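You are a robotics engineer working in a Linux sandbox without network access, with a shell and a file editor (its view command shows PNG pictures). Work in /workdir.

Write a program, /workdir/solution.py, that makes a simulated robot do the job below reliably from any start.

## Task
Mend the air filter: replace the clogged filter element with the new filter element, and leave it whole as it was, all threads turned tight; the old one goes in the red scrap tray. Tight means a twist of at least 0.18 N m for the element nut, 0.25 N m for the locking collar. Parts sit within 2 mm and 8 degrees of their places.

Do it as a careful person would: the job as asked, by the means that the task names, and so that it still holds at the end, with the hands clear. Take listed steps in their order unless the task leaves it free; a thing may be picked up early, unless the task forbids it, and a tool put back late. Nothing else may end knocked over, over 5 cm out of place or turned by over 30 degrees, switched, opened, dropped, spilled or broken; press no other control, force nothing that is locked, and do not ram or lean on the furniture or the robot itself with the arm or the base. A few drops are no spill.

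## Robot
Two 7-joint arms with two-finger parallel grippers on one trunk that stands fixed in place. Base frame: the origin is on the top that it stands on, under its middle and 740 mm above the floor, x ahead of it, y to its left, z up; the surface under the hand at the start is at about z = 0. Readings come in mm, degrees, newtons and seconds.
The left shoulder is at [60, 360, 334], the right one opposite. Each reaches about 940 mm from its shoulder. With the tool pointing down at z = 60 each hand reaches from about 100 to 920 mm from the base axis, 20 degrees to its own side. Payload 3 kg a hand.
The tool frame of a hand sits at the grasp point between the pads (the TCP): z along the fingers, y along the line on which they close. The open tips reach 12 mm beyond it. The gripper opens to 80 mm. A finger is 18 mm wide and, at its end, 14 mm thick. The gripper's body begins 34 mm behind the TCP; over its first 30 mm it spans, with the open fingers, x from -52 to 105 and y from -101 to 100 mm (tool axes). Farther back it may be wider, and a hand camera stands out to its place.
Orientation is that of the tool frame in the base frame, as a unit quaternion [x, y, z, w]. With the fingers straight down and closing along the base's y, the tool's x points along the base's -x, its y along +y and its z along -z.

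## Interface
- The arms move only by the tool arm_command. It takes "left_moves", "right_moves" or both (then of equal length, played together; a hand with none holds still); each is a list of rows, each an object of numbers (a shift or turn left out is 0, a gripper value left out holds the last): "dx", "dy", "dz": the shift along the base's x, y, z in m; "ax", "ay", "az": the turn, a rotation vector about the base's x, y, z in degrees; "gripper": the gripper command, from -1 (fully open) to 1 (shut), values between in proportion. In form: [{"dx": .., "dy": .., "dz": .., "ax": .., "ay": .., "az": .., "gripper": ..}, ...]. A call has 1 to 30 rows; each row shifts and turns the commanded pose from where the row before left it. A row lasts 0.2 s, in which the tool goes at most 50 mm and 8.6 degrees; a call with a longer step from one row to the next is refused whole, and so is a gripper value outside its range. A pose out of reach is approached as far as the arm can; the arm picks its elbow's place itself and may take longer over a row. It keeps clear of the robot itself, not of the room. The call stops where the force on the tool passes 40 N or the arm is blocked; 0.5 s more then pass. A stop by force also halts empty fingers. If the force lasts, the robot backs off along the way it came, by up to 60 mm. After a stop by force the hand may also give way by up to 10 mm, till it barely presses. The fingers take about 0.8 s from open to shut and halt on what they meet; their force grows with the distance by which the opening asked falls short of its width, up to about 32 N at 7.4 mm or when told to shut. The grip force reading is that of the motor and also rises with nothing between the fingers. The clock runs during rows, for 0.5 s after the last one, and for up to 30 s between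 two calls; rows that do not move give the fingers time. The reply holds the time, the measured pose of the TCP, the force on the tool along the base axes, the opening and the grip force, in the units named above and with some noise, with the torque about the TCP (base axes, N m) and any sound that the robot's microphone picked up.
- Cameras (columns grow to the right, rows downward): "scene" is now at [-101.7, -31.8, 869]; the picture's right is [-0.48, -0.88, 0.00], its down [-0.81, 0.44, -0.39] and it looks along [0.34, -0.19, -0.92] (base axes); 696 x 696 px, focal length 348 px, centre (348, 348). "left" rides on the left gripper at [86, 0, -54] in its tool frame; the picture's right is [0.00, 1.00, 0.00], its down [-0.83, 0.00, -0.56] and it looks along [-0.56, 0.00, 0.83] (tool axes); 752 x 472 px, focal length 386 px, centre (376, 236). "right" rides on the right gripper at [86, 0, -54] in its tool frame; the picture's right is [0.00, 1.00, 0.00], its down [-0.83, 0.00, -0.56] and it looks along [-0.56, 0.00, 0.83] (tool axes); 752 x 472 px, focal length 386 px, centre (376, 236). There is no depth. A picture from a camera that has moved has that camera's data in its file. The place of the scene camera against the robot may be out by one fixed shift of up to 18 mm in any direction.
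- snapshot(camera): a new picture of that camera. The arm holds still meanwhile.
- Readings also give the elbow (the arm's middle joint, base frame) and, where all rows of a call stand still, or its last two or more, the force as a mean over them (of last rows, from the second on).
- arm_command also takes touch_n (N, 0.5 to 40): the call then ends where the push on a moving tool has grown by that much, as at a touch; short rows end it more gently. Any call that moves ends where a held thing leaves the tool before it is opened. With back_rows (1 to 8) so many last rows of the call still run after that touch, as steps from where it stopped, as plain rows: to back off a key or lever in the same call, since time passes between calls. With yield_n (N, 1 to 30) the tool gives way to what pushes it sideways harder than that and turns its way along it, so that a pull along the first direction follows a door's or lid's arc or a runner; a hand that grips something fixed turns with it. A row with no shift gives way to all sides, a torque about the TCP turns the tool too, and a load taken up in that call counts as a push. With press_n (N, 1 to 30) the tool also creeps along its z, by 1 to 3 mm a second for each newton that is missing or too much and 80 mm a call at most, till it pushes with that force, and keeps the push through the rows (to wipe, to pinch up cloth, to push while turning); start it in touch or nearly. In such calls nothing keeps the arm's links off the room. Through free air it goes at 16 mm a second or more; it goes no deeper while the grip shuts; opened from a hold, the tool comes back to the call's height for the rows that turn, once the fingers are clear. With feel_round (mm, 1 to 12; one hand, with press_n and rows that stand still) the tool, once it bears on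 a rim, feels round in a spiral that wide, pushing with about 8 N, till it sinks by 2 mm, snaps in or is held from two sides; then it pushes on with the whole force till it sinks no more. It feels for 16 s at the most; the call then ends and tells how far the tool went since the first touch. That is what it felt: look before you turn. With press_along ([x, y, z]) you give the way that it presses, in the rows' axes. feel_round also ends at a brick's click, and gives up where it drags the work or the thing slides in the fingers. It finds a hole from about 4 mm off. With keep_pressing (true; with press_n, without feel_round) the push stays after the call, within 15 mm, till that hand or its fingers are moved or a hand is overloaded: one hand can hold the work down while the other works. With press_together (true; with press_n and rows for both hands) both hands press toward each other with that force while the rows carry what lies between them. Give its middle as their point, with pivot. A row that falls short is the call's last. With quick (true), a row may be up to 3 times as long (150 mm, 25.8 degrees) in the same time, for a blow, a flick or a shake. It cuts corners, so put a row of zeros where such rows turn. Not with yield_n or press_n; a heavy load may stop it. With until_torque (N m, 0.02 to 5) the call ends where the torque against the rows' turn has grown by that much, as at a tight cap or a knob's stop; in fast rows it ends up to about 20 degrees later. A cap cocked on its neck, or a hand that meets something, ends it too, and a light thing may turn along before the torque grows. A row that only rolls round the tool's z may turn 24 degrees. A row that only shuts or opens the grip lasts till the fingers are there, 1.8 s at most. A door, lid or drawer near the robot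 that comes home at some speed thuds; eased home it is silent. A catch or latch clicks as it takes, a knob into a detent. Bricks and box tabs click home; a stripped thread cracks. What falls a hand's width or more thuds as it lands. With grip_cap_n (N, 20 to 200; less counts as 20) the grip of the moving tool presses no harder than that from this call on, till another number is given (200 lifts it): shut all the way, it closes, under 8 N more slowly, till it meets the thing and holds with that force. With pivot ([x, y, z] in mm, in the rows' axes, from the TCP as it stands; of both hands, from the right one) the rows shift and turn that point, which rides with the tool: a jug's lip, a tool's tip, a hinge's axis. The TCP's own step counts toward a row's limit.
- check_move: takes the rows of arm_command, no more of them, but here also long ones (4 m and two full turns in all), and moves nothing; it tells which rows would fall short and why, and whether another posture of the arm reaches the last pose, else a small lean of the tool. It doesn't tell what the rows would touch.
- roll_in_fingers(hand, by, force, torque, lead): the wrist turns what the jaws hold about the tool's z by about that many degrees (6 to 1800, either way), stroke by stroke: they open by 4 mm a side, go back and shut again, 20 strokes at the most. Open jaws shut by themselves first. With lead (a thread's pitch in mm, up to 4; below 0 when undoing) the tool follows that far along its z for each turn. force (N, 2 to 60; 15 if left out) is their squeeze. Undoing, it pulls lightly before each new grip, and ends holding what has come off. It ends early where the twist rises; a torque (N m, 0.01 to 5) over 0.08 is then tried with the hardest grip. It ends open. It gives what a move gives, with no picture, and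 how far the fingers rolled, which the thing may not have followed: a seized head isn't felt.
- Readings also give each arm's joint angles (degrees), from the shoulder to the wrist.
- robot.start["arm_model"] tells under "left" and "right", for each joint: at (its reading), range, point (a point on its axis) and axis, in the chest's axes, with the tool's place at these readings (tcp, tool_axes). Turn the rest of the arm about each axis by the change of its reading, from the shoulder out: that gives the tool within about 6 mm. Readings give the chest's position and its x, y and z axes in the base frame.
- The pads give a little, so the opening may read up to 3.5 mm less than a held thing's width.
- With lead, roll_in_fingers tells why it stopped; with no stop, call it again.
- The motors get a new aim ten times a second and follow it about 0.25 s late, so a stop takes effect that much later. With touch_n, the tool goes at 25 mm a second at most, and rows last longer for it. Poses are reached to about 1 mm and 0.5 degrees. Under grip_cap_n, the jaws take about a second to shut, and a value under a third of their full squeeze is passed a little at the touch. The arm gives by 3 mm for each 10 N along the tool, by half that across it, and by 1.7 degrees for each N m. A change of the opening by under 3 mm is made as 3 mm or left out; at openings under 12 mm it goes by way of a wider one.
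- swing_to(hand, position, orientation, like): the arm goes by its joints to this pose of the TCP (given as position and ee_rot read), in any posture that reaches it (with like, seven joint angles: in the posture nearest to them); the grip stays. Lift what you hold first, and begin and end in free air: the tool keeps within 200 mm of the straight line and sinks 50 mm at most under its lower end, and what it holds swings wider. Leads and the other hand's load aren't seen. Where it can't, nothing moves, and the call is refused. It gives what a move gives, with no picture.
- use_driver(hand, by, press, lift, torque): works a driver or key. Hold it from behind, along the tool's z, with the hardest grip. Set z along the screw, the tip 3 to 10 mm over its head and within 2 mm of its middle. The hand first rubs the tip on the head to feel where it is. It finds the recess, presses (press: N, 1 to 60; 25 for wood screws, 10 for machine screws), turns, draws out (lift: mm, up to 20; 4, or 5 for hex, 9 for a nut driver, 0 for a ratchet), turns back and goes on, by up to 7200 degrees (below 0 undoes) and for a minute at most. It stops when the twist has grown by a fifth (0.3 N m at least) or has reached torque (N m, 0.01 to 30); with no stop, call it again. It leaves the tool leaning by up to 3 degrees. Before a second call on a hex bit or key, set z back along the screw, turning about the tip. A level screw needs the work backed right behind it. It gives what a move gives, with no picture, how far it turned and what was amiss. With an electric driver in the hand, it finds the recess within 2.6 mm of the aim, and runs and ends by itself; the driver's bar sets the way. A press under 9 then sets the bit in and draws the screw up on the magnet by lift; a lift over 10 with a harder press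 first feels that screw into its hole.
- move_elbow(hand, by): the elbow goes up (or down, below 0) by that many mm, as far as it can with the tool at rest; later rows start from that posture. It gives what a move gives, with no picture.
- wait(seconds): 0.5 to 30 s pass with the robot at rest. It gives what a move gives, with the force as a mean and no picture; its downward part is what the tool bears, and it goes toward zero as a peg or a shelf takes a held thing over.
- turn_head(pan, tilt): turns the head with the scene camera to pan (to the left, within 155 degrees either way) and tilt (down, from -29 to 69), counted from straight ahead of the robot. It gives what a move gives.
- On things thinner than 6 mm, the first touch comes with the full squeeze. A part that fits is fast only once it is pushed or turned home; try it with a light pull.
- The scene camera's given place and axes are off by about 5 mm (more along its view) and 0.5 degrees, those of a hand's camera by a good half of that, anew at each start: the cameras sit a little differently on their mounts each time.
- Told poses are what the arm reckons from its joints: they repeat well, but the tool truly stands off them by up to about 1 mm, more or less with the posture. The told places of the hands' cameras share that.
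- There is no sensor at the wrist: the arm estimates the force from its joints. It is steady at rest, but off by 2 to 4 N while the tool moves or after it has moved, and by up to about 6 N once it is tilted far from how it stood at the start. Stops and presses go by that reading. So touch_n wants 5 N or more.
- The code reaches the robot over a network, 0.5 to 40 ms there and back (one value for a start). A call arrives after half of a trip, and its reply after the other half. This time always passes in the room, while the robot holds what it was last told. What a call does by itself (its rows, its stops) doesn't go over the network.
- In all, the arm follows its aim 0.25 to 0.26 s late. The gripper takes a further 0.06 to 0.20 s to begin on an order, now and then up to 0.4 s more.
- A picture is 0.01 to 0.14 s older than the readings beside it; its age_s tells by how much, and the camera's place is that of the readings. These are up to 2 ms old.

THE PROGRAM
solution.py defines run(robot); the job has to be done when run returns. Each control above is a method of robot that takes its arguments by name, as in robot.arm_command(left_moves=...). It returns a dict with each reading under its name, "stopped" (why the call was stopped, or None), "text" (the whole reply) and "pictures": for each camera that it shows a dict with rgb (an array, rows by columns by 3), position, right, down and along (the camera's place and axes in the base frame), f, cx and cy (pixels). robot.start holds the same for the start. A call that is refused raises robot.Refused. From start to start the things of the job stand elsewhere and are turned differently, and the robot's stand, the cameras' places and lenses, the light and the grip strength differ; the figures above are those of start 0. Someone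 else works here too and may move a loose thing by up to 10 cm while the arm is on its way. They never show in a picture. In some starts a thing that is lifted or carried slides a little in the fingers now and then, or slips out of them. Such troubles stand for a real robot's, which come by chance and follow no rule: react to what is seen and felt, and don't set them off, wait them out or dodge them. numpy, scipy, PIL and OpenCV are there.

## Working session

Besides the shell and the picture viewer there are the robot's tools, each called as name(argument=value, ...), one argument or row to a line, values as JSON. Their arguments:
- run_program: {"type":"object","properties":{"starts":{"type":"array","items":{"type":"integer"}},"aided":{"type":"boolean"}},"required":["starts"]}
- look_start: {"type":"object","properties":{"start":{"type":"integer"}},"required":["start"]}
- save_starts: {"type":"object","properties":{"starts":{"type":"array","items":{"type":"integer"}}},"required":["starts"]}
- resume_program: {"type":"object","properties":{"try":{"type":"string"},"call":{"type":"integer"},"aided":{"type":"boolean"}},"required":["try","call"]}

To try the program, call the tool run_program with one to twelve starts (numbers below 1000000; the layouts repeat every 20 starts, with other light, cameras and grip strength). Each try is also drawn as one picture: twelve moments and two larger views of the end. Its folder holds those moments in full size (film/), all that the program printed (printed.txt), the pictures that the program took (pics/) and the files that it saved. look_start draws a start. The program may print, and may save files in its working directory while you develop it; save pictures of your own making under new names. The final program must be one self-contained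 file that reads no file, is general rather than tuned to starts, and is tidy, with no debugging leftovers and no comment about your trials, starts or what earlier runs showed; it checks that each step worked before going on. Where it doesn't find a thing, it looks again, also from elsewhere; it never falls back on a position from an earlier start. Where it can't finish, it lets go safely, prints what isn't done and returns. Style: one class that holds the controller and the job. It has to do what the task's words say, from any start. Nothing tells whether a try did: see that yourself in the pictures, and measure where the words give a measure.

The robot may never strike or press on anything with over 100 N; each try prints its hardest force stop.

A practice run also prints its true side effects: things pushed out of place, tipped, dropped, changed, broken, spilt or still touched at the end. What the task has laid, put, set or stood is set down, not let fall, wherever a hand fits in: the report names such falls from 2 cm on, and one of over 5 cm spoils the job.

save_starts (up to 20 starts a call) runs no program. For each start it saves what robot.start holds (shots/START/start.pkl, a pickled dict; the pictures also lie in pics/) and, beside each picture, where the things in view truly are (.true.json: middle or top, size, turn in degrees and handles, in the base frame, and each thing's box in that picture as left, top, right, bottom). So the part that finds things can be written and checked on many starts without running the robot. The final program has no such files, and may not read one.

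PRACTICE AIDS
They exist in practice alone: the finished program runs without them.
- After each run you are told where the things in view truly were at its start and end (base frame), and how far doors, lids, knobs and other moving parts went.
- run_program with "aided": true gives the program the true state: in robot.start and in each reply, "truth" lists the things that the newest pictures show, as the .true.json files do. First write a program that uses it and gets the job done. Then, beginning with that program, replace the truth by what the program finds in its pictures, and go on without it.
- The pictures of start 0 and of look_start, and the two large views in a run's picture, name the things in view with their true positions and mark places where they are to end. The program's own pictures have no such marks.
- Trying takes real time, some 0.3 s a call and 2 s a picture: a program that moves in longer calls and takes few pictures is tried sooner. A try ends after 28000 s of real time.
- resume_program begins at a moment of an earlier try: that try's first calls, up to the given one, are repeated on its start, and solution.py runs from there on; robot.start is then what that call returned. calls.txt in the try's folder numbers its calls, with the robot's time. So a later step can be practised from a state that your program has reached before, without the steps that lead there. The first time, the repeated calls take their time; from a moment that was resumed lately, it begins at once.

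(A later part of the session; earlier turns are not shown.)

```bash
cd /workdir; ls; ls dev; wc -l dev/core.py; sed -n 1,330p dev/core.py
```

```text
__pycache__
dev
pics
runs
shots
solution.py
start0
base.py
colstat.py
core.py
core_v1.py
debug.py
drawarm.py
ed.py
exp.py
fake.py
kin.py
maps.py
mk.sh
mont.py
ortho.py
x1.py
x2.py
945 dev/core.py
"""Mend the air filter: swap the clogged element for the new one and close the filter again.

Lengths are in mm and angles in degrees. A pose is [x, y, z, yaw, roll, tilt] of a TCP. With all
three angles 0 the fingers point down and the hand's camera is on the robot's side; tilt lifts the
camera's side of the hand. The place of a part is the middle of its underside.
"""
from collections import namedtuple

import cv2
import numpy as np
from scipy.optimize import least_squares
from scipy.spatial.transform import Rotation

UP = np.array([0.0, 0.0, 1.0])
SIDE = {'left': 1, 'right': -1}

# seat: height of the underside in the filter; grip: TCP over the underside; squeeze: grip force;
# mark: radius, bottom and top of the coloured cylinder by which the cameras know the part.
Part = namedtuple('Part', 'colour mark radius height seat grip width squeeze')
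PARTS = {
    'bowl': Part('brass', (5.4, 99.3, 109), 30, 109, 56, 97.5, 38, 200),  # with guard and collar
    'nut': Part('brass', (12.5, 5, 15), 13, 15, 122, 14.7, 24.4, 200),
    'baffle': Part('blue', (15.2, 0, 7.6), 15.5, 8, 114, 13.2, 29.6, 200),
    'seal': Part('red', (12, 0, 8), 12, 8, 106, 13.4, 21.5, 20),
    'old element': Part('brown', (11.8, 0, 36), 12, 36, 70, 30, 23, 200),
    'new element': Part('white', (11.8, 0, 36), 12, 36, 70, 30, 23, 200),
}
HOUSING = ((62, 0, 11), (40, 11, 44), (26, 44, 56), (17, 56, 70), (4, 70, 128))  # radius, bottom, top
STUD_TOP = 128
TRAY_FLOOR, TRAY_RIM = 4, 22

# grip: height of the TCP on it when tight; length: degrees from tight to free; twist: N m to tighten with.
Thread = namedtuple('Thread', 'width grip pitch length twist')
THREADS = {'collar': Thread(58, 61, 1.5, 1080, 0.5), 'nut': Thread(24.4, 136.7, 1.25, 1520, 0.28)}
NUT_SWING = 240
COLLAR_TILT = 79
LEAFLET_SLOPE = np.radians(54)

# Boxes in the tool frame (lowest corner, highest corner): palm, body, camera and wrist.
HAND = (((-35, -101, -44), (32, 101, -34)), ((-52, -101, -110), (32, 101, -42)),
        ((32, -45, -80), (105, 45, -34)), ((-50, -50, -280), (50, 50, -110)))
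CAMERA = np.array([86.0, 0.0, -54.0])

CELL = 4
GRID = np.stack(np.meshgrid(np.arange(-60, 700, CELL), np.arange(-520, 520, CELL), 0.0,
                            indexing='ij'), -1)[:, :, 0]

View = namedtuple('View', 'eye axes focal centre charts')


def pose(point, yaw=0.0, tilt=0.0):
    return np.array([*point, yaw, 0.0, tilt], float)


def raised(p, by):
    return p + np.array([0, 0, by, 0, 0, 0])[:len(p)]


def at_height(p, z):
    return raised(p, z - p[2])


def attitude(poses):
    return Rotation.from_euler('ZXY', np.asarray(poses)[..., 3:] + [0, 0, 180], degrees=True)


def heading(azimuth):
    angle = np.radians(azimuth)
    return np.stack([np.cos(angle), np.sin(angle), 0 * angle], -1)


def apart(a, b):
    return np.linalg.norm(np.asarray(a)[..., :2] - np.asarray(b)[..., :2], axis=-1)


def ramp(values, low, high):
    return np.clip((values - low) / (high - low), 0, 1)


def disc(radius):
    return cv2.getStructuringElement(cv2.MORPH_ELLIPSE, (2 * int(radius) + 1,) * 2)


def cylinder(base, radius, bottom, top, axis=UP, rings=2, count=32):
    """Points on rings round a cylinder."""
    across = np.cross(axis, [1, 0, 0] if abs(axis[0]) < 0.7 else [0, 1, 0])
    across /= np.linalg.norm(across)
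    ring = radius * heading(np.arange(count) * 360 / count) @ [across, np.cross(axis, across), axis]
    return np.vstack([base + ring + along * axis for along in np.linspace(bottom, top, rings)])


def project(view, points):
    local = (points - view.eye) @ view.axes.T
    return view.centre + view.focal * local[..., :2] / np.maximum(local[..., 2:], 5)


def ground(view, pixels, z):
    """Where the rays through these pixels come down to the height z."""
    flat = (pixels - view.centre) / view.focal
    rays = np.concatenate([flat, np.ones_like(flat[..., :1])], -1) @ view.axes
    return view.eye + rays * (z - view.eye[2]) / np.minimum(rays[..., 2:], -0.02)


def outline(view, points):
    return cv2.convexHull(project(view, points).astype(np.float32))[:, 0]


def sample(view, colour, points):
    """How much of the colour the picture shows at these points; nan outside it."""
    pixels = project(view, points).astype(np.float32).reshape(len(points), -1, 2)
    values = cv2.remap(view.charts[colour], pixels, None, cv2.INTER_NEAREST, borderValue=np.nan)
    return values.reshape(points.shape[:-1])


def blobs(mask):
    return cv2.findContours(mask.astype(np.uint8), cv2.RETR_EXTERNAL, cv2.CHAIN_APPROX_NONE)[0]


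class FilterMender:
    def __init__(self, robot):
        self.robot = robot
        self.readings = robot.start
        self.aim = {hand: np.zeros(6) for hand in SIDE}
        for hand in SIDE:
            self.aim[hand] = self.measured(hand)
        self.hand = 'left'                    # the hand at work; the other one rests
        self.held = None
        self.mount = {hand: np.zeros(6) for hand in SIDE}  # corrections of the cameras' places
        self.wood = {}                        # the bench's hue in each camera
        self.axes = {}                        # foot of the filter's axis, as each hand finds it
        self.fitted = ['old element', 'seal', 'baffle', 'nut', 'bowl']
        self.places = {}                      # loose parts
        self.tray = None                      # corners of the tray's rim
        self.free = None                      # mm to the nearest thing, for each cell of the bench
        self.fixtures = np.zeros((0, 3))      # points on the leaflet and on other work
        self.leaflet = None
        self.bowl_turn = 0.0
        self.undone = {'collar': 0, 'nut': 0}  # degrees from tight
        self.loose = set()                    # threads that were felt to be free
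        self.missed = []                      # grasps that failed

    # ------------------------------------------------------------------ motion

    def call(self, tool, **arguments):
        self.readings = getattr(self.robot, tool)(**arguments)
        return self.readings

    def command(self, rows, **options):
        return self.call('arm_command', **{self.hand + '_moves': rows}, **options)

    def measured(self, hand=None):
        hand = hand or self.hand
        point = self.readings[hand + '_position']
        turn = Rotation.from_quat(self.readings[hand + '_ee_rot'])
        yaw, roll, tilt = (turn * Rotation.from_euler('y', 180, degrees=True)).as_euler('ZXY', degrees=True)
        near = self.aim[hand][3]
        if tilt < 60:
            near = self.middle_yaw(point, hand) + SIDE[hand] * (self.readings[hand + '_joint angles'][6] + 45)
        return np.array([*point, yaw + 360 * round((near - yaw) / 360), roll, tilt])

    def middle_yaw(self, point, hand=None):
        """The yaw at which the wrist has the most room both ways."""
        side = SIDE[hand or self.hand]
        return np.degrees(np.arctan2(point[1] - 360 * side, point[0] - 60)) - 45 * side

    def rows(self, way, step, turn):
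        poses = [self.aim[self.hand]]
        for goal in way:
            change = goal - poses[-1]
            count = np.ceil(max(np.linalg.norm(change[:3]) / step, np.linalg.norm(change[3:]) / turn) - 1e-3)
            poses.extend(np.linspace(poses[-1], goal, int(count) + 1)[1:])
        if len(poses) == 1:
            return [{}]
        turns = attitude(poses)
        steps = np.hstack([np.diff(poses, axis=0)[:, :3] / 1000,
                           (turns[1:] * turns[:-1].inv()).as_rotvec(degrees=True)])
        return [dict(zip(('dx', 'dy', 'dz', 'ax', 'ay', 'az'), map(float, row))) for row in steps]

    def move(self, *way, step=45, turn=8.2, **options):
        """Follow the way; tells whether the hand came to its end."""
        rows = self.rows(way, step, turn)
        arrived = True
        while rows and arrived:
            reply = self.command(rows[:30], **options)
            arrived = not reply['stopped'] and 'out of reach' not in reply['text']
            rows = rows[30:]
        self.aim[self.hand] = way[-1]
        error = np.abs(self.measured() - way[-1]).max()
        if error > 2.5 or not arrived:
            self.aim[self.hand] = self.measured()
        return arrived and error < 8

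    def go(self, *way, **options):
        if not self.move(*way, **options):
            raise RuntimeError('the %s hand did not get through' % self.hand)

    def settle(self, goal):
        """Go to a pose in free air and take out what the arm is off by."""
        self.go(goal)
        for _ in range(4):
            error = self.measured() - goal
            if np.linalg.norm(error[:2]) < 0.5 and np.abs(error[2:]).max() < 0.9:
                break
            self.aim[self.hand] = self.measured()
            self.go(goal)

    def reachable(self, *way):
        rows = self.rows(way, 600, 40)
        try:
            return 'fall short' not in self.robot.check_move(**{self.hand + '_moves': rows})['text']
        except self.robot.Refused:
            return False

    def grip(self, width, **options):
        self.command([{'gripper': float(1 - width / 40)}], **options)
        return self.readings[self.hand + '_grip_width']

    def route(self, goal):
        """Up and across to above the goal, at a height where hand and load clear all things."""
        height = 145 + (PARTS[self.held].grip if self.held else 20)
        if 'bowl' in self.fitted:
            height += 40
        start = self.aim[self.hand]
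        return [at_height(start, max(start[2], height)), at_height(goal, max(goal[2], height))]

    def raise_elbow(self):
        """Keep the elbow on top, away from walls and leaflet."""
        if self.readings[self.hand + '_elbow'][2] < 565:
            self.call('move_elbow', hand=self.hand, by=150)

    def use(self, hand):
        """Put the other hand away and work with this one."""
        self.hand = 'left' if hand == 'right' else 'right'
        rest = pose([430, 360 * SIDE[self.hand], 600])
        if np.abs(self.aim[self.hand] - rest).max() > 10:
            here = self.aim[self.hand]
            self.go(at_height(here, max(here[2], 330)), rest)
        self.hand = hand

    # ------------------------------------------------------------------ vision

    def snapshot(self):
        picture = self.robot.snapshot(camera=self.hand)['pictures'][self.hand]
        axes = np.array([picture['right'], picture['down'], picture['along']], float)
        view = View(np.array(picture['position'], float), axes, picture['f'],
                    np.array([picture['cx'], picture['cy']]) - 0.5, {})
        logs = np.log(cv2.GaussianBlur(picture['rgb'].astype(np.float32), (0, 0), 0.8) + 6)
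        tones = np.dstack([logs[..., 0] - logs[..., 1], logs[..., 1] - logs[..., 2], logs.mean(2)])
        few = tones[:320:4, ::4].reshape(-1, 3)
        if self.hand not in self.wood:
            self.wood[self.hand] = np.median(few[few[:, 1] > np.percentile(few[:, 1], 40)], axis=0)
        wood = self.wood[self.hand]
        for _ in range(2):
            like = few[apart(few, wood) < 0.06]
            wood = np.median(like, axis=0) if len(like) > 500 else wood
        warm, yellow, light = np.moveaxis(tones - wood, 2, 0)
        grey = -warm - yellow
        red, blue, dark = ramp(warm, 0.35, 0.55), ramp(grey, 0.65, 0.95), ramp(-light, 0.55, 0.85)
        view.charts.update(
            red=red * ramp(-yellow, -0.2, -0.1), blue=blue,
            brass=ramp(yellow, 0.12, 0.3) * (1 - red),
            white=ramp(grey, 0.11, 0.22) * (1 - blue) * (1 - dark),
            black=ramp(grey, 0.05, 0.15) * (1 - blue) * dark,
            brown=ramp(warm, 0.07, 0.15) * (1 - red) * ramp(-light, 0.25, 0.55) * ramp(-yellow, -0.3, -0.2),
            wood=ramp(-np.hypot(warm, 0.8 * yellow), -0.12, -0.07) * ramp(light, -1.1, -0.8))
        return self.corrected(view, self.mount[self.hand])

    @staticmethod
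    def corrected(view, mount):
        return view._replace(eye=view.eye + mount[:3] @ view.axes,
                             axes=Rotation.from_rotvec(mount[3:], degrees=True).as_matrix() @ view.axes)

    def match(self, view, name, place, reach, axis=UP):
        """Slide the part's outline over its colour; gives the best place and how well it fits."""
        radius, bottom, top = PARTS[name].mark
        chart = view.charts[PARTS[name].colour]
        quality = 0.0
        for limit in (reach, min(reach, 3)):
            middle = place + axis * (bottom + top) / 2
            depth = (middle - view.eye) @ view.axes[2]
            pixel = project(view, middle)
            if depth < 50 or np.any(np.abs(pixel - view.centre) > view.centre):
                return place, 0.0
            edge = outline(view, cylinder(place, radius, bottom, top, axis))
            band, pad = max(2, round(2 * view.focal / depth)), int(limit * view.focal / depth) + 2
            corner = np.floor(edge.min(0)) - band - 1
            size = (edge.max(0) - corner + band + 3).astype(int)
            shape = np.zeros(4 * size[::-1], np.uint8)
            cv2.fillConvexPoly(shape, np.round(4 * (edge - corner) + 1.5).astype(np.int32), 255)
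            shape = cv2.resize(shape, size, interpolation=cv2.INTER_AREA).astype(np.float32)
            inner, outer = shape - cv2.erode(shape, disc(band)), cv2.dilate(shape, disc(band)) - shape
            patch = cv2.warpAffine(chart, np.c_[np.eye(2), pad - corner], size + 2 * pad)
            score = cv2.matchTemplate(patch, inner / inner.sum() - outer / outer.sum(), cv2.TM_CCORR)
            _, quality, _, (u, v) = cv2.minMaxLoc(score[1:-1, 1:-1])
            shift = np.array([u + 1.0 - pad, v + 1.0 - pad])
            for i, (a, b, c) in enumerate((score[v + 1, u:u + 3], score[v:v + 3, u + 1])):
                shift[i] += np.clip((c - a) / (2 * max(2 * b - a - c, 1e-6)), -0.5, 0.5)
            place = place + ground(view, pixel + shift, middle[2]) - middle
        return place, quality

    def spot(self, view, name):
        """Places on the bench where the picture shows this part, the best fit first."""
        part = PARTS[name]
        radius, bottom, top = part.mark
        mask = cv2.morphologyEx(view.charts[part.colour], cv2.MORPH_CLOSE, disc(1)) > 0.5
        found = []
        for blob in blobs(mask):
            hull = cv2.convexHull(blob)
            area = cv2.contourArea(hull)
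            if area < 25:
                continue
            middle = ground(view, (hull[:, 0].min(0) + hull[:, 0].max(0)) / 2, (bottom + top) / 2)
            place = at_height(middle, 0)
            if not self.open_bench(view, name, middle):
                continue
            if 0.3 < area / cv2.contourArea(outline(view, cylinder(place, *part.mark))) < 2.5:
                place, quality = self.match(view, name, place, 10)
                if quality > 0.4 and (name != 'bowl' or self.shows_collar(view, place)):
                    found.append((place, quality))
        return sorted(found, key=lambda entry: -entry[1])

    def open_bench(self, view, name, point):
        """Whether the point lies on the bench and is seen beside the things that might mislead."""
        if not (-50 < point[0] < 680 and abs(point[1]) < 500):
            return False
        if name != 'bowl' and len(self.fixtures) and apart(self.fixtures[self.fixtures[:, 2] > 30], point).min() < 15:
            return False
        covers = [cylinder(self.axis, 40, 11, 44)] if name != 'bowl' else []
        covers += [cylinder(place, PARTS[other].radius, 0, PARTS[other].height)
                   for other, place in self.others(name).items() if PARTS[other].colour == PARTS[name].colour]
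```

```bash
cd /workdir; sed -n 330,900p dev/core.py
```

```text
                   for other, place in self.others(name).items() if PARTS[other].colour == PARTS[name].colour]
        if self.leaflet is not None and name != 'bowl':
            covers.append(self.leaflet[self.leaflet[:, 2] < view.eye[2] - 20])
        pixel = tuple(map(float, project(view, point)))
        return all(cv2.pointPolygonTest(outline(view, cover), pixel, False) < 0 for cover in covers)

    @staticmethod
    def shows_collar(view, place):
        ring = cylinder(place, 28.5, 8, 15)
        near = ring[(ring - place)[:, :2] @ (view.eye - place)[:2] > 0]
        return np.nan_to_num(sample(view, 'black', near)).mean() > 0.35

    def spot_tray(self, view):
        for blob in blobs(cv2.morphologyEx(view.charts['red'], cv2.MORPH_CLOSE, disc(2)) > 0.4):
            rim = ground(view, blob[:, 0].astype(float), TRAY_RIM - 6)
            box = cv2.minAreaRect(rim[:, :2].astype(np.float32))
            if 88 < min(box[1]) and max(box[1]) < 135 and box[0][0] > -50:
                self.tray = np.c_[cv2.boxPoints(box), np.full(4, TRAY_RIM)]
                return True
        return False

    def look(self):
        """Take a picture and bring the places of the loose things up to date."""
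        view = self.snapshot()
        seen = ['tray'] if self.spot_tray(view) else []
        for name in PARTS:
            if name in self.fitted or name == self.held:
                continue
            last = self.places.get(name)
            found = self.spot(view, name)
            if last is not None:
                place, quality = self.match(view, name, last, 6)
                found = [(place, quality)] if quality > 0.4 else [f for f in found if apart(f[0], last) < 140]
            if found:
                self.places[name] = found[0][0]
                seen.append(name)
        return view, seen

    # ------------------------------------------------------------------ the bench

    @property
    def axis(self):
        return self.axes.get(self.hand, self.axes['left'])

    def seat(self, name):
        return raised(self.axis, PARTS[name].seat)

    def others(self, name):
        """Places of all parts but this one and the one in the hand."""
        places = {**self.places, **{other: self.seat(other) for other in self.fitted}}
        return {other: place for other, place in places.items() if other not in (name, self.held)}

    @staticmethod
    def viewpoint(eye, yaw, tilt):
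        """The pose that puts the hand's camera at this point."""
        return pose(eye - attitude(pose(eye, yaw, tilt)).apply(CAMERA), yaw, tilt)

    def survey(self):
        """Look over the bench from above, and find the filter, the tray and the new element."""
        self.use('left')
        self.grip(80)
        seen, wood, red = (np.zeros(GRID.shape[:2], bool) for _ in range(3))
        for stations in (((240, 0, 34), (240, 0, 8)), ((260, 200, 30), (260, 200, 8)), ((300, -130, 30), (300, -130, 8))):
            views = []
            for x, y, tilt in stations:
                self.go(self.viewpoint(np.array([x, y, 520.0]), 0, tilt))
                view = self.snapshot()
                clear = project(view, GRID)[..., 1] < 325  # the fingers fill the rows below
                shown = sample(view, 'wood', GRID)
                seen |= clear & ~np.isnan(shown)
                wood |= clear & (shown > 0.5)
                red |= clear & (sample(view, 'red', GRID) > 0.3)
                self.spot_tray(view)
                views.append(view)
            things = seen & ~wood & ~red
            if self.find_filter(things, wood | red):
                break
        else:
            raise RuntimeError('the filter was not found')
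        self.map_bench(things, wood)
        for view in views:
            for place, _ in self.spot(self.corrected(view, self.mount['left']), 'new element')[:1]:
                self.places.setdefault('new element', place)
        if 'new element' not in self.places:
            self.search('new element')

    def find_filter(self, things, bare):
        """Try the islands of the filter's size, until one shows the bowl's brass knob."""
        def share(mask, kernel):
            return cv2.filter2D(mask.astype(np.float32), -1, kernel / kernel.sum(), borderType=cv2.BORDER_CONSTANT)
        ring = disc(95 / CELL) - np.pad(disc(75 / CELL), 95 // CELL - 75 // CELL)
        score = share(things, disc(40 / CELL)) * share(bare, ring)
        while score.max() > 0.55:
            guess = GRID.reshape(-1, 3)[score.argmax()]
            score[apart(GRID, guess) < 80] = 0
            if not self.reachable(pose(raised(guess, 260))):
                continue
            self.go(pose(raised(guess, 350)), pose(raised(guess, 260)) - [40, 0, 0, 0, 0, 0])
            view = self.snapshot()
            place, quality = self.match(view, 'bowl', raised(guess, PARTS['bowl'].seat), 35)
            if quality > 0.3 and self.shows_collar(view, raised(place, -6)):
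                self.calibrate(at_height(place, 0))
                return True
        return False

    def calibrate(self, guess):
        """See the knob from several sides: that gives the filter's axis and the camera's true place."""
        middle = PARTS['bowl'].seat + np.mean(PARTS['bowl'].mark[1:])
        self.mount[self.hand] = np.zeros(6)
        views, pixels = [], []
        for yaw, height, back in ((0, 290, 50), (0, 197, 0), (-88, 197, 0), (-176, 197, 0), (-176, 290, 50)):
            yaw *= SIDE[self.hand]
            goal = pose(raised(guess, height) - back * heading(yaw), yaw)
            if not self.reachable(goal):
                continue
            self.go(goal)
            view = self.snapshot()
            place, quality = self.match(view, 'bowl', raised(guess, PARTS['bowl'].seat), 16)
            if quality > 0.3:
                views.append(view)
                pixels.append(project(view, at_height(place, middle)))

        def errors(values):
            knob = np.array([*values[6:], middle])
            misses = [project(self.corrected(v, values[:6]), knob) - p for v, p in zip(views, pixels)]
            return np.concatenate([*misses, values[:3] / 3, values[3:6] / 0.3])
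        if len(views) < 3:
            raise RuntimeError('the knob of the bowl was not seen well')
        values = least_squares(errors, np.r_[np.zeros(6), guess[:2]], loss='soft_l1').x
        self.mount[self.hand] = values[:6]
        self.axes[self.hand] = np.array([*values[6:], 0.0])

    def map_bench(self, things, wood):
        """Note where the bench is bare, where the leaflet leans and where other work stands."""
        bare = cv2.morphologyEx(wood.astype(np.uint8), cv2.MORPH_CLOSE, disc(1))
        self.free = CELL * cv2.distanceTransform(np.pad(bare, 1), cv2.DIST_L2, 5)[1:-1, 1:-1]
        things = things & (apart(GRID, self.axis) > 85) & (GRID[..., 0] > 170)
        things = cv2.morphologyEx(things.astype(np.uint8), cv2.MORPH_OPEN, disc(22 / CELL))
        points = [np.zeros((0, 3))]
        for blob in blobs(things):
            edge = GRID[blob[:, 0, 1], blob[:, 0, 0]]
            normals = heading(np.arange(-35, 35.1, 0.5))
            depths = normals @ edge.T
            touching = depths < depths.min(1, keepdims=True) + 6
            best = touching.sum(1).argmax()
            normal, foot = normals[best], edge[touching[best]]
            along = np.cross(UP, normal)
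            if np.ptp(foot @ along) > 280:
                slope = normal * np.cos(LEAFLET_SLOPE) + UP * np.sin(LEAFLET_SLOPE)
                self.leaflet = np.array([np.mean(foot @ normal) * normal + s * along + t * slope
                                         for t in np.arange(0, 340, 15)
                                         for s in np.arange(min(foot @ along) - 12, max(foot @ along) + 22, 15)])
                points.append(self.leaflet)
            else:
                points.extend(edge[::3] + z * UP for z in (10, 40, 70, 100))
        self.fixtures = np.vstack(points)

    def search(self, name):
        """Look for a loose part from many sides, beginning round its last place."""
        centre = self.places.pop(name, self.axis)
        spots = sorted(((x, y) for x in (120, 270, 420) for y in (-220, -70, 80, 230)),
                       key=lambda spot: apart(spot, centre))
        looks = [(centre, yaw) for yaw in (0, -90, -180)] + [(spot, yaw) for yaw in (0, -150) for spot in spots]
        for spot, yaw in looks:
            yaw *= SIDE[self.hand]
            way = self.route(pose(np.array([spot[0], spot[1], 310]) - 50 * heading(yaw), yaw))
            if self.reachable(*way):
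                self.go(*way)
                if name in self.look()[1]:
                    return
        raise RuntimeError('the %s was not found' % name)

    def obstacles(self, name=None, housing=True):
        """Points on all things but the named part."""
        solids = [(self.axis, *size) for size in HOUSING] if housing else []
        for other, place in self.others(name).items():
            if other == 'bowl' and (housing or other not in self.fitted):
                solids += [(place, 30, 0, 17), (place, 24, 17, 84), (place, 19, 84, 107)]
            elif other not in self.fitted or housing:
                solids.append((place, PARTS[other].radius, 0, PARTS[other].height))
        points = [cylinder(*solid, rings=2 + int(solid[3] - solid[2]) // 15, count=8 + int(solid[1]) // 2)
                  for solid in solids]
        if self.tray is not None:
            points.append(np.linspace(self.tray, np.roll(self.tray, 1, 0), 10).reshape(-1, 3))
        return np.vstack([self.fixtures, *points])

    def clearance(self, goal, opening, points):
        """The least room between the hand at this pose and the points."""
        points = points[apart(points, goal) < 360]
        local = (points - goal[:3]) @ attitude(goal).as_matrix()
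        fingers = ((-10, -opening / 2 - 20, -34), (10, opening / 2 + 20, 12))
        room = 100.0
        for low, high in (fingers, *HAND):
            outside = np.maximum(low - local, local - high)
            gaps = np.linalg.norm(np.maximum(outside, 0), axis=1) + np.minimum(outside.max(1), 0)
            room = gaps.min(initial=room)
        if goal[5] > 60:  # level hand: wrist and forearm come down as well
            bulge = -90 * SIDE[self.hand]
            for ball in ((60, 0, -207), (86, bulge, -207), (190, 0.8 * bulge, -235)):
                room = (np.linalg.norm(local - ball, axis=1) - 78).min(initial=room)
        return room

    def postures(self, name, point, tilt, yaws=None, prefer=None):
        """Poses for the TCP at this point that leave the hand room, with their rank, the best first."""
        middle = self.middle_yaw(point)
        prefer = (self.aim[self.hand][3] + middle) / 2 if prefer is None else prefer
        points = self.obstacles(name, housing=apart(point, self.axis) > 5)
        ranked = []
        for yaw in middle + np.arange(-150, 151, 15) if yaws is None else yaws:
            goal = pose(point, yaw, tilt)
            room = self.clearance(goal, PARTS[name].width + 22, points) if point[2] < 90 or name != 'bowl' else 20
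            if room > 0:
                misses = sum(np.abs(goal - missed).max() < 25 for missed in self.missed)
                ranked.append((min(room, 20) - abs(yaw - prefer) / 30 - 6 * misses, goal))
        return sorted(ranked, key=lambda entry: -entry[0])

    def first_reachable(self, ranked):
        for _, goal in ranked:
            if self.reachable(*self.route(goal), raised(goal, -8)):
                return goal
        return None

    def parking(self, name):
        """Bare places where the part can stand out of the way and be taken again, the best first."""
        part = PARTS[name]
        cells = GRID[::4, ::4].reshape(-1, 3)
        room = self.free[::4, ::4].ravel() - part.radius - 25
        tall = name == 'bowl'
        room = np.minimum(room, apart(cells, self.axis) - (150 if tall else 115))
        for other, place in self.others(name).items():
            if other not in self.fitted:
                room = np.minimum(room, apart(cells, place) - (140 if tall or other == 'bowl' else 62))
        if self.tray is not None:
            room = np.minimum(room, apart(cells, self.tray.mean(0)) - (170 if tall else 115))
        shoulder = [60, 360 * SIDE[self.hand]]
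        cost = (apart(cells, self.axis) - 3 * np.minimum(room, 0) + 3 * np.maximum(300 - apart(cells, shoulder), 0)
                + 3 * np.maximum(170 - cells[:, 0], 0))
        usable = np.flatnonzero((room > -40) & (self.free[::4, ::4].ravel() > part.radius + 12))
        chosen = []
        for cell in cells[usable[np.argsort(cost[usable])]]:
            if len(chosen) < 14 and all(apart(cell, other) > 35 for other in chosen):
                chosen.append(cell)
        return chosen

    def release_pose(self, name, goal, tilt, yaw):
        """Where the TCP sets the part down in the filter, in the tray or on the bench."""
        part = PARTS[name]
        yaws = [yaw - self.bowl_turn] if name == 'bowl' and goal == 'filter' else None
        if goal == 'filter':
            places = [self.seat(name)]
        elif goal == 'tray':
            middle = at_height(self.tray.mean(0), TRAY_FLOOR)
            places = [middle] + [at_height(middle + 0.4 * (corner - middle), TRAY_FLOOR) for corner in self.tray]
        else:
            places = self.parking(name)
        for place in places:
            ranked = self.postures(name, raised(place, part.grip), tilt, yaws, yaw if name == 'bowl' else None)
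            found = self.first_reachable([entry for entry in ranked if goal != 'bench' or entry[0] > 8])
            if found is not None:
                return found
        return None

    def plan(self, name, goal):
        """Choose the hand and the grasp with which the part can be both taken and set down."""
        for hand in SIDE:
            self.use(hand)
            place = self.seat(name) if name in self.fitted else self.places[name]
            point = raised(place, PARTS[name].grip)
            prefer = self.middle_yaw(point) - NUT_SWING / 2 if name == 'nut' and name in self.fitted else None
            options = []
            for tilt in (0, -14, 14, -27, 27) if 'element' in name else (0,):
                options.append(self.postures(name, point, tilt, prefer=prefer))
            for least in (5, -100):
                for ranked in options:
                    for entry in [entry for entry in ranked if entry[0] > least]:
                        grasp = self.first_reachable([entry])
                        if grasp is None:
                            continue
                        if self.release_pose(name, goal, grasp[5], grasp[3]) is not None:
                            return grasp
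                        if name != 'bowl':
                            break
        raise RuntimeError('no hand can bring the %s to the %s' % (name, goal))

    # ------------------------------------------------------------------ handling

    def lookout(self, goal):
        """Go above the goal, a little back from it so that the camera sees it at a slant, and look."""
        way = self.route(goal)
        eye = way[1][:3] + attitude(goal).apply(CAMERA)
        slant = (24 if self.held else 32) - min(goal[5], 0)
        back = np.clip(eye[2] * np.tan(np.radians(slant)) - apart(eye, goal), 0, 130)
        behind = way[1] - np.r_[back * heading(goal[3]), 0, 0, 0]
        if self.reachable(way[0], behind, way[1]):
            way[1] = behind
        self.go(*way)
        self.raise_elbow()
        return self.look()

    def approach(self, name, goal):
        """Bring the open hand just over the part, following it if it has been moved; gives the grasp."""
        part = PARTS[name]
        for _ in range(6):
            grasp = self.plan(name, goal)
            hover = raised(grasp, part.height - part.grip + 28)
            self.grip(part.width + 22)
            if name in self.fitted:
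                self.go(*self.route(grasp))
                self.settle(at_height(hover, max(hover[2], STUD_TOP + 20)))
                return grasp
            self.lookout(grasp)
            if apart(self.places[name], grasp) > 12 or not self.postures(name, grasp[:3], grasp[5], [grasp[3]]):
                continue
            self.go(*self.route(grasp), hover)
            if name not in self.look()[1]:
                self.search(name)
            elif apart(self.places[name], grasp) < 12:
                grasp[:2] = hover[:2] = self.places[name][:2]
                self.settle(hover)
                return grasp
        raise RuntimeError('the hand did not get to the %s' % name)

    def holds(self, name):
        return abs(self.readings[self.hand + '_grip_width'] - PARTS[name].width) < (6 if name == 'seal' else 3.5)

    def take(self, name, grasp):
        """Close on the part and lift it clear."""
        part = PARTS[name]
        self.missed.append(grasp)
        if not self.move(grasp, step=5, touch_n=8) and self.measured()[2] > grasp[2] + 3:
            raise RuntimeError('the fingers did not get down to the %s' % name)
        if name == 'nut' and name in self.fitted:
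            self.undo(name, *self.nut_arc())
        else:
            self.grip(0, grip_cap_n=part.squeeze)
        if not self.holds(name):
            raise RuntimeError('the fingers did not close on the %s' % name)
        self.missed.pop()
        self.held = name
        here = self.aim[self.hand]
        if name in self.fitted:
            self.loose.clear()
            self.go(at_height(here, STUD_TOP + part.grip + (22 if name == 'bowl' else 6)), step=5, touch_n=12)
            self.fitted.remove(name)
        else:
            self.go(raised(here, 20), step=10)
        self.places[name] = at_height(here[:3], 0)

    def let_go(self):
        """Open the fingers and rise clear of what they held."""
        part = PARTS[self.held]
        self.grip(part.width + 20)
        self.held = None
        here = self.aim[self.hand]
        self.go(raised(here, part.height - part.grip + 28), step=15)

    def set_down(self, name, goal):
        """Stand the held part on the bench or in the tray."""
        tilt, yaw = self.aim[self.hand][[5, 3]]
        tilt = round(tilt) if abs(tilt) > 3 else 0
        for _ in range(5):
            release = self.release_pose(name, goal, tilt, yaw)
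            if release is None:
                raise RuntimeError('no place was found for the %s' % name)
            self.lookout(release)
            if goal == 'tray':
                rim = self.tray[:, :2].astype(np.float32)
                clear = cv2.pointPolygonTest(rim, tuple(release[:2]), True) > 24
            else:
                near = [apart(place, release) - PARTS[other].radius for other, place in self.others(name).items()]
                clear = min(near) > PARTS[name].radius + 10 and apart(self.tray.mean(0), release) > 95
            if clear and self.postures(name, release[:3], tilt, [release[3]]):
                break
        else:
            raise RuntimeError('no place stayed free for the %s' % name)
        self.go(*self.route(release), raised(release, 22), step=35)
        self.move(raised(release, -6), step=3, touch_n=6)
        if not self.holds(name) or self.measured()[2] > release[2] + 18:
            raise RuntimeError('the %s did not come down on the %s' % (name, goal))
        if name == 'bowl':
            self.bowl_turn += release[3] - yaw
        self.places[name] = raised(release[:3], -PARTS[name].grip)
        self.let_go()
        if name not in self.look()[1]:
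            self.search(name)

    def fit(self, name):
        """Slide the held part down over the stud onto its seat."""
        part = PARTS[name]
        tilt, yaw = self.aim[self.hand][[5, 3]]
        release = self.release_pose(name, 'filter', round(tilt) if abs(tilt) > 3 else 0, yaw)
        if release is None:
            raise RuntimeError('the %s cannot be brought over the filter' % name)
        if name == 'nut':
            release = self.astride(name, self.nut_arc()[1], THREADS[name].length)
        self.go(*self.route(release))
        self.settle(at_height(release, STUD_TOP + part.grip + (24 if name == 'bowl' else 10)))
        due = raised(self.measured()[:3], -part.grip)
        place, quality = self.match(self.snapshot(), name, due, 9)
        if quality > 0.3 and abs((place - due) @ heading(release[3])) > 4:
            raise RuntimeError('the %s has slid in the fingers' % name)
        self.move(raised(release, -6), step=4, touch_n=7)
        for _ in range(2):
            if name != 'nut' and self.holds(name) and self.measured()[2] > release[2] + 2.5:
                self.command([{}, {}], press_n=8, feel_round=5, press_along=[0, 0, -1])
                self.aim[self.hand] = self.measured()
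        if not self.holds(name) or self.measured()[2] > release[2] + 9:
            raise RuntimeError('the %s did not go down over the stud' % name)
        if name == 'nut':
            self.start_nut()
        if name == 'bowl':
            self.bowl_turn += release[3] - yaw
        self.fitted.append(name)
        del self.places[name]
        self.let_go()
        self.snapshot()

    def persist(self, tries, work, remedy):
        """Do the work; after a mishap, free the hand, apply the remedy and do it again."""
        for _ in range(tries - 1):
            try:
                return work()
            except RuntimeError as mishap:
                print('Trying again: %s.' % mishap)
                self.empty_hand()
                remedy()
        return work()

    def bring(self, name, goal):
        """Bring a part to the filter, the tray or the bench."""
        def work():
            if name == 'bowl' and name in self.fitted and 'collar' not in self.loose:
                self.turn_collar(self.undo)
            self.take(name, self.approach(name, goal))
            if goal == 'filter':
                self.fit(name)
            else:
                self.set_down(name, goal)

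        def find_again():
            if name not in self.fitted:
                self.search(name)
        self.persist(7, work, find_again)

    def empty_hand(self):
        """Set down whatever is still held, and rise."""
        name = self.held
        self.call('wait', seconds=1.0)
        if name and self.holds(name) and name not in self.fitted:
            self.set_down(name, 'bench')
        else:
            self.held = None
            self.grip(min(80, max(50, self.readings[self.hand + '_grip_width'] + 15)))
        self.aim[self.hand] = self.measured()
        self.go(self.route(self.aim[self.hand])[0], step=15)

    # ------------------------------------------------------------------ threads

    def nut_arc(self):
        middle = self.middle_yaw(self.axis)
        return middle - NUT_SWING / 2, middle + NUT_SWING / 2

    def astride(self, name, yaw, undone):
        """The hand on the nut or the collar, when that is so many degrees from tight."""
        thread = THREADS[name]
        z = thread.grip + np.clip(undone, 0, thread.length) / 360 * thread.pitch
        return self.beside(yaw, z, 3) if name == 'collar' else pose(raised(self.axis, z), yaw)

    def stroke(self, name, start, end, **options):
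        """Take a new hold and turn; gives the angle, and whether the hand went the whole way."""
        width, undone = THREADS[name].width, self.undone[name]
        self.grip(width + 14)
        self.go(*[self.astride(name, yaw, undone) for yaw in np.linspace(self.aim[self.hand][3], start, 3)[1:]])
        if name == 'collar':
            self.raise_elbow()
        self.settle(self.astride(name, start, undone))
        if abs(self.grip(0, grip_cap_n=200) - width) > 4:
            raise RuntimeError('the fingers did not close on the %s' % name)
        arrived = self.move(*[self.astride(name, yaw, undone + yaw - start)
                              for yaw in np.linspace(start, end, 3)[1:]], **options)
        angle = self.measured()[3] - start
        self.undone[name] += angle
        return abs(angle), arrived

    def comes_up(self):
        """Try the held part with a light pull."""
        here = self.aim[self.hand]
        free = self.move(raised(here, 5.5), step=1.1, touch_n=7)
        self.move(here, step=1.1, touch_n=7)
        return free

    def undo(self, name, low, high):
        """Turn till it is free of its thread; it is then still held."""
        length = THREADS[name].length
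        limit = self.undone[name] + 2 * length
        while self.undone[name] < limit:
            if not self.stroke(name, low, high)[1]:
                raise RuntimeError('the %s does not turn' % name)
            if self.undone[name] > length - 30 and self.comes_up():
                self.undone[name] = length
                self.loose.add(name)
                return
        raise RuntimeError('the %s does not come off' % name)

    def start_nut(self):
        """Turn the held nut onto the stud, and feel that it has caught."""
        self.go(self.aim[self.hand] - [0, 0, 1.5, NUT_SWING, 0, 0])
        if not self.holds('nut') or self.comes_up():
            raise RuntimeError('the nut did not take its thread')
        self.undone['nut'] = THREADS['nut'].length - NUT_SWING

    def tighten(self, name, low, high):
        """Turn till three strokes in a row have ended at the twist."""
        thread, stops = THREADS[name], 0
        limit = self.undone[name] - thread.length - 900
        while stops < 3 and self.undone[name] > limit:
            near = self.undone[name] < high - low + 100
            angle, arrived = self.stroke(name, high, low, turn=3.9 if near else 8.2, until_torque=thread.twist)
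            stops = 0 if arrived else stops + 1 if angle < 40 else 1
        if stops < 3 or self.undone[name] > 400:
            self.undone[name] = thread.length
            raise RuntimeError('the %s did not run down and come tight' % name)
        self.undone[name] = 0

    def tighten_nut(self):
        low, high = self.nut_arc()
        self.go(self.astride('nut', low, self.undone['nut']), step=8)
        try:
            self.tighten('nut', low, high)
        finally:
            self.grip(45)
            self.go(raised(self.aim[self.hand], 30), step=15)

    def beside(self, yaw, z, gap):
        """The level hand astride the filter."""
        return pose(raised(self.axis, z) + gap * heading(yaw), yaw, COLLAR_TILT)

    def way_in(self, yaw):
        return [pose(raised(self.axis, 290)), self.beside(50 * SIDE[self.hand], 240, 10),
                self.beside(yaw, 200, 10), self.beside(yaw, THREADS['collar'].grip + 2, 8)]

    def collar_arc(self):
        """Choose the hand for the collar, and the yaws between which it has room to swing."""
        def widest(yaws):
            runs = np.split(np.sort(yaws), np.flatnonzero(np.diff(np.sort(yaws)) > 5) + 1)
            return max(runs, key=len)
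        for hand, least_room, least_swing in (('left', 10, 30), ('left', 4, 20), ('right', 10, 25), ('left', 0, 15),
                                              ('right', -3, 20), ('left', -8, 10), ('right', -8, 10)):
            working, self.hand, side = self.hand, hand, SIDE[hand]
            points = self.obstacles(housing=False)
            yaws = widest([yaw for yaw in side * np.arange(25, 111, 5)
                           if self.clearance(self.astride('collar', yaw, 0), 80, points) > least_room])
            self.hand = working
            if 5 * (len(yaws) - 1) < least_swing:
                continue
            self.use(hand)
            self.go(*self.route(pose(raised(self.axis, 290))))
            yaws = widest([yaw for yaw in yaws if self.reachable(*self.way_in(yaw + 4 * side))])
            if 5 * (len(yaws) - 1) >= least_swing:
                return yaws[0], yaws[-1]
        raise RuntimeError('no hand has room at the collar')

    def turn_collar(self, work):
        """Take a level hand to the collar, do the work there, and take it out again."""
        self.grip(80)
        self.lookout(pose(raised(self.axis, 300), self.aim[self.hand][3]))
        low, high = self.collar_arc()
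        if self.hand not in self.axes:
            self.calibrate(self.axis)
        way = self.way_in(5 * round((low + high) / 10))
        self.grip(80)
```

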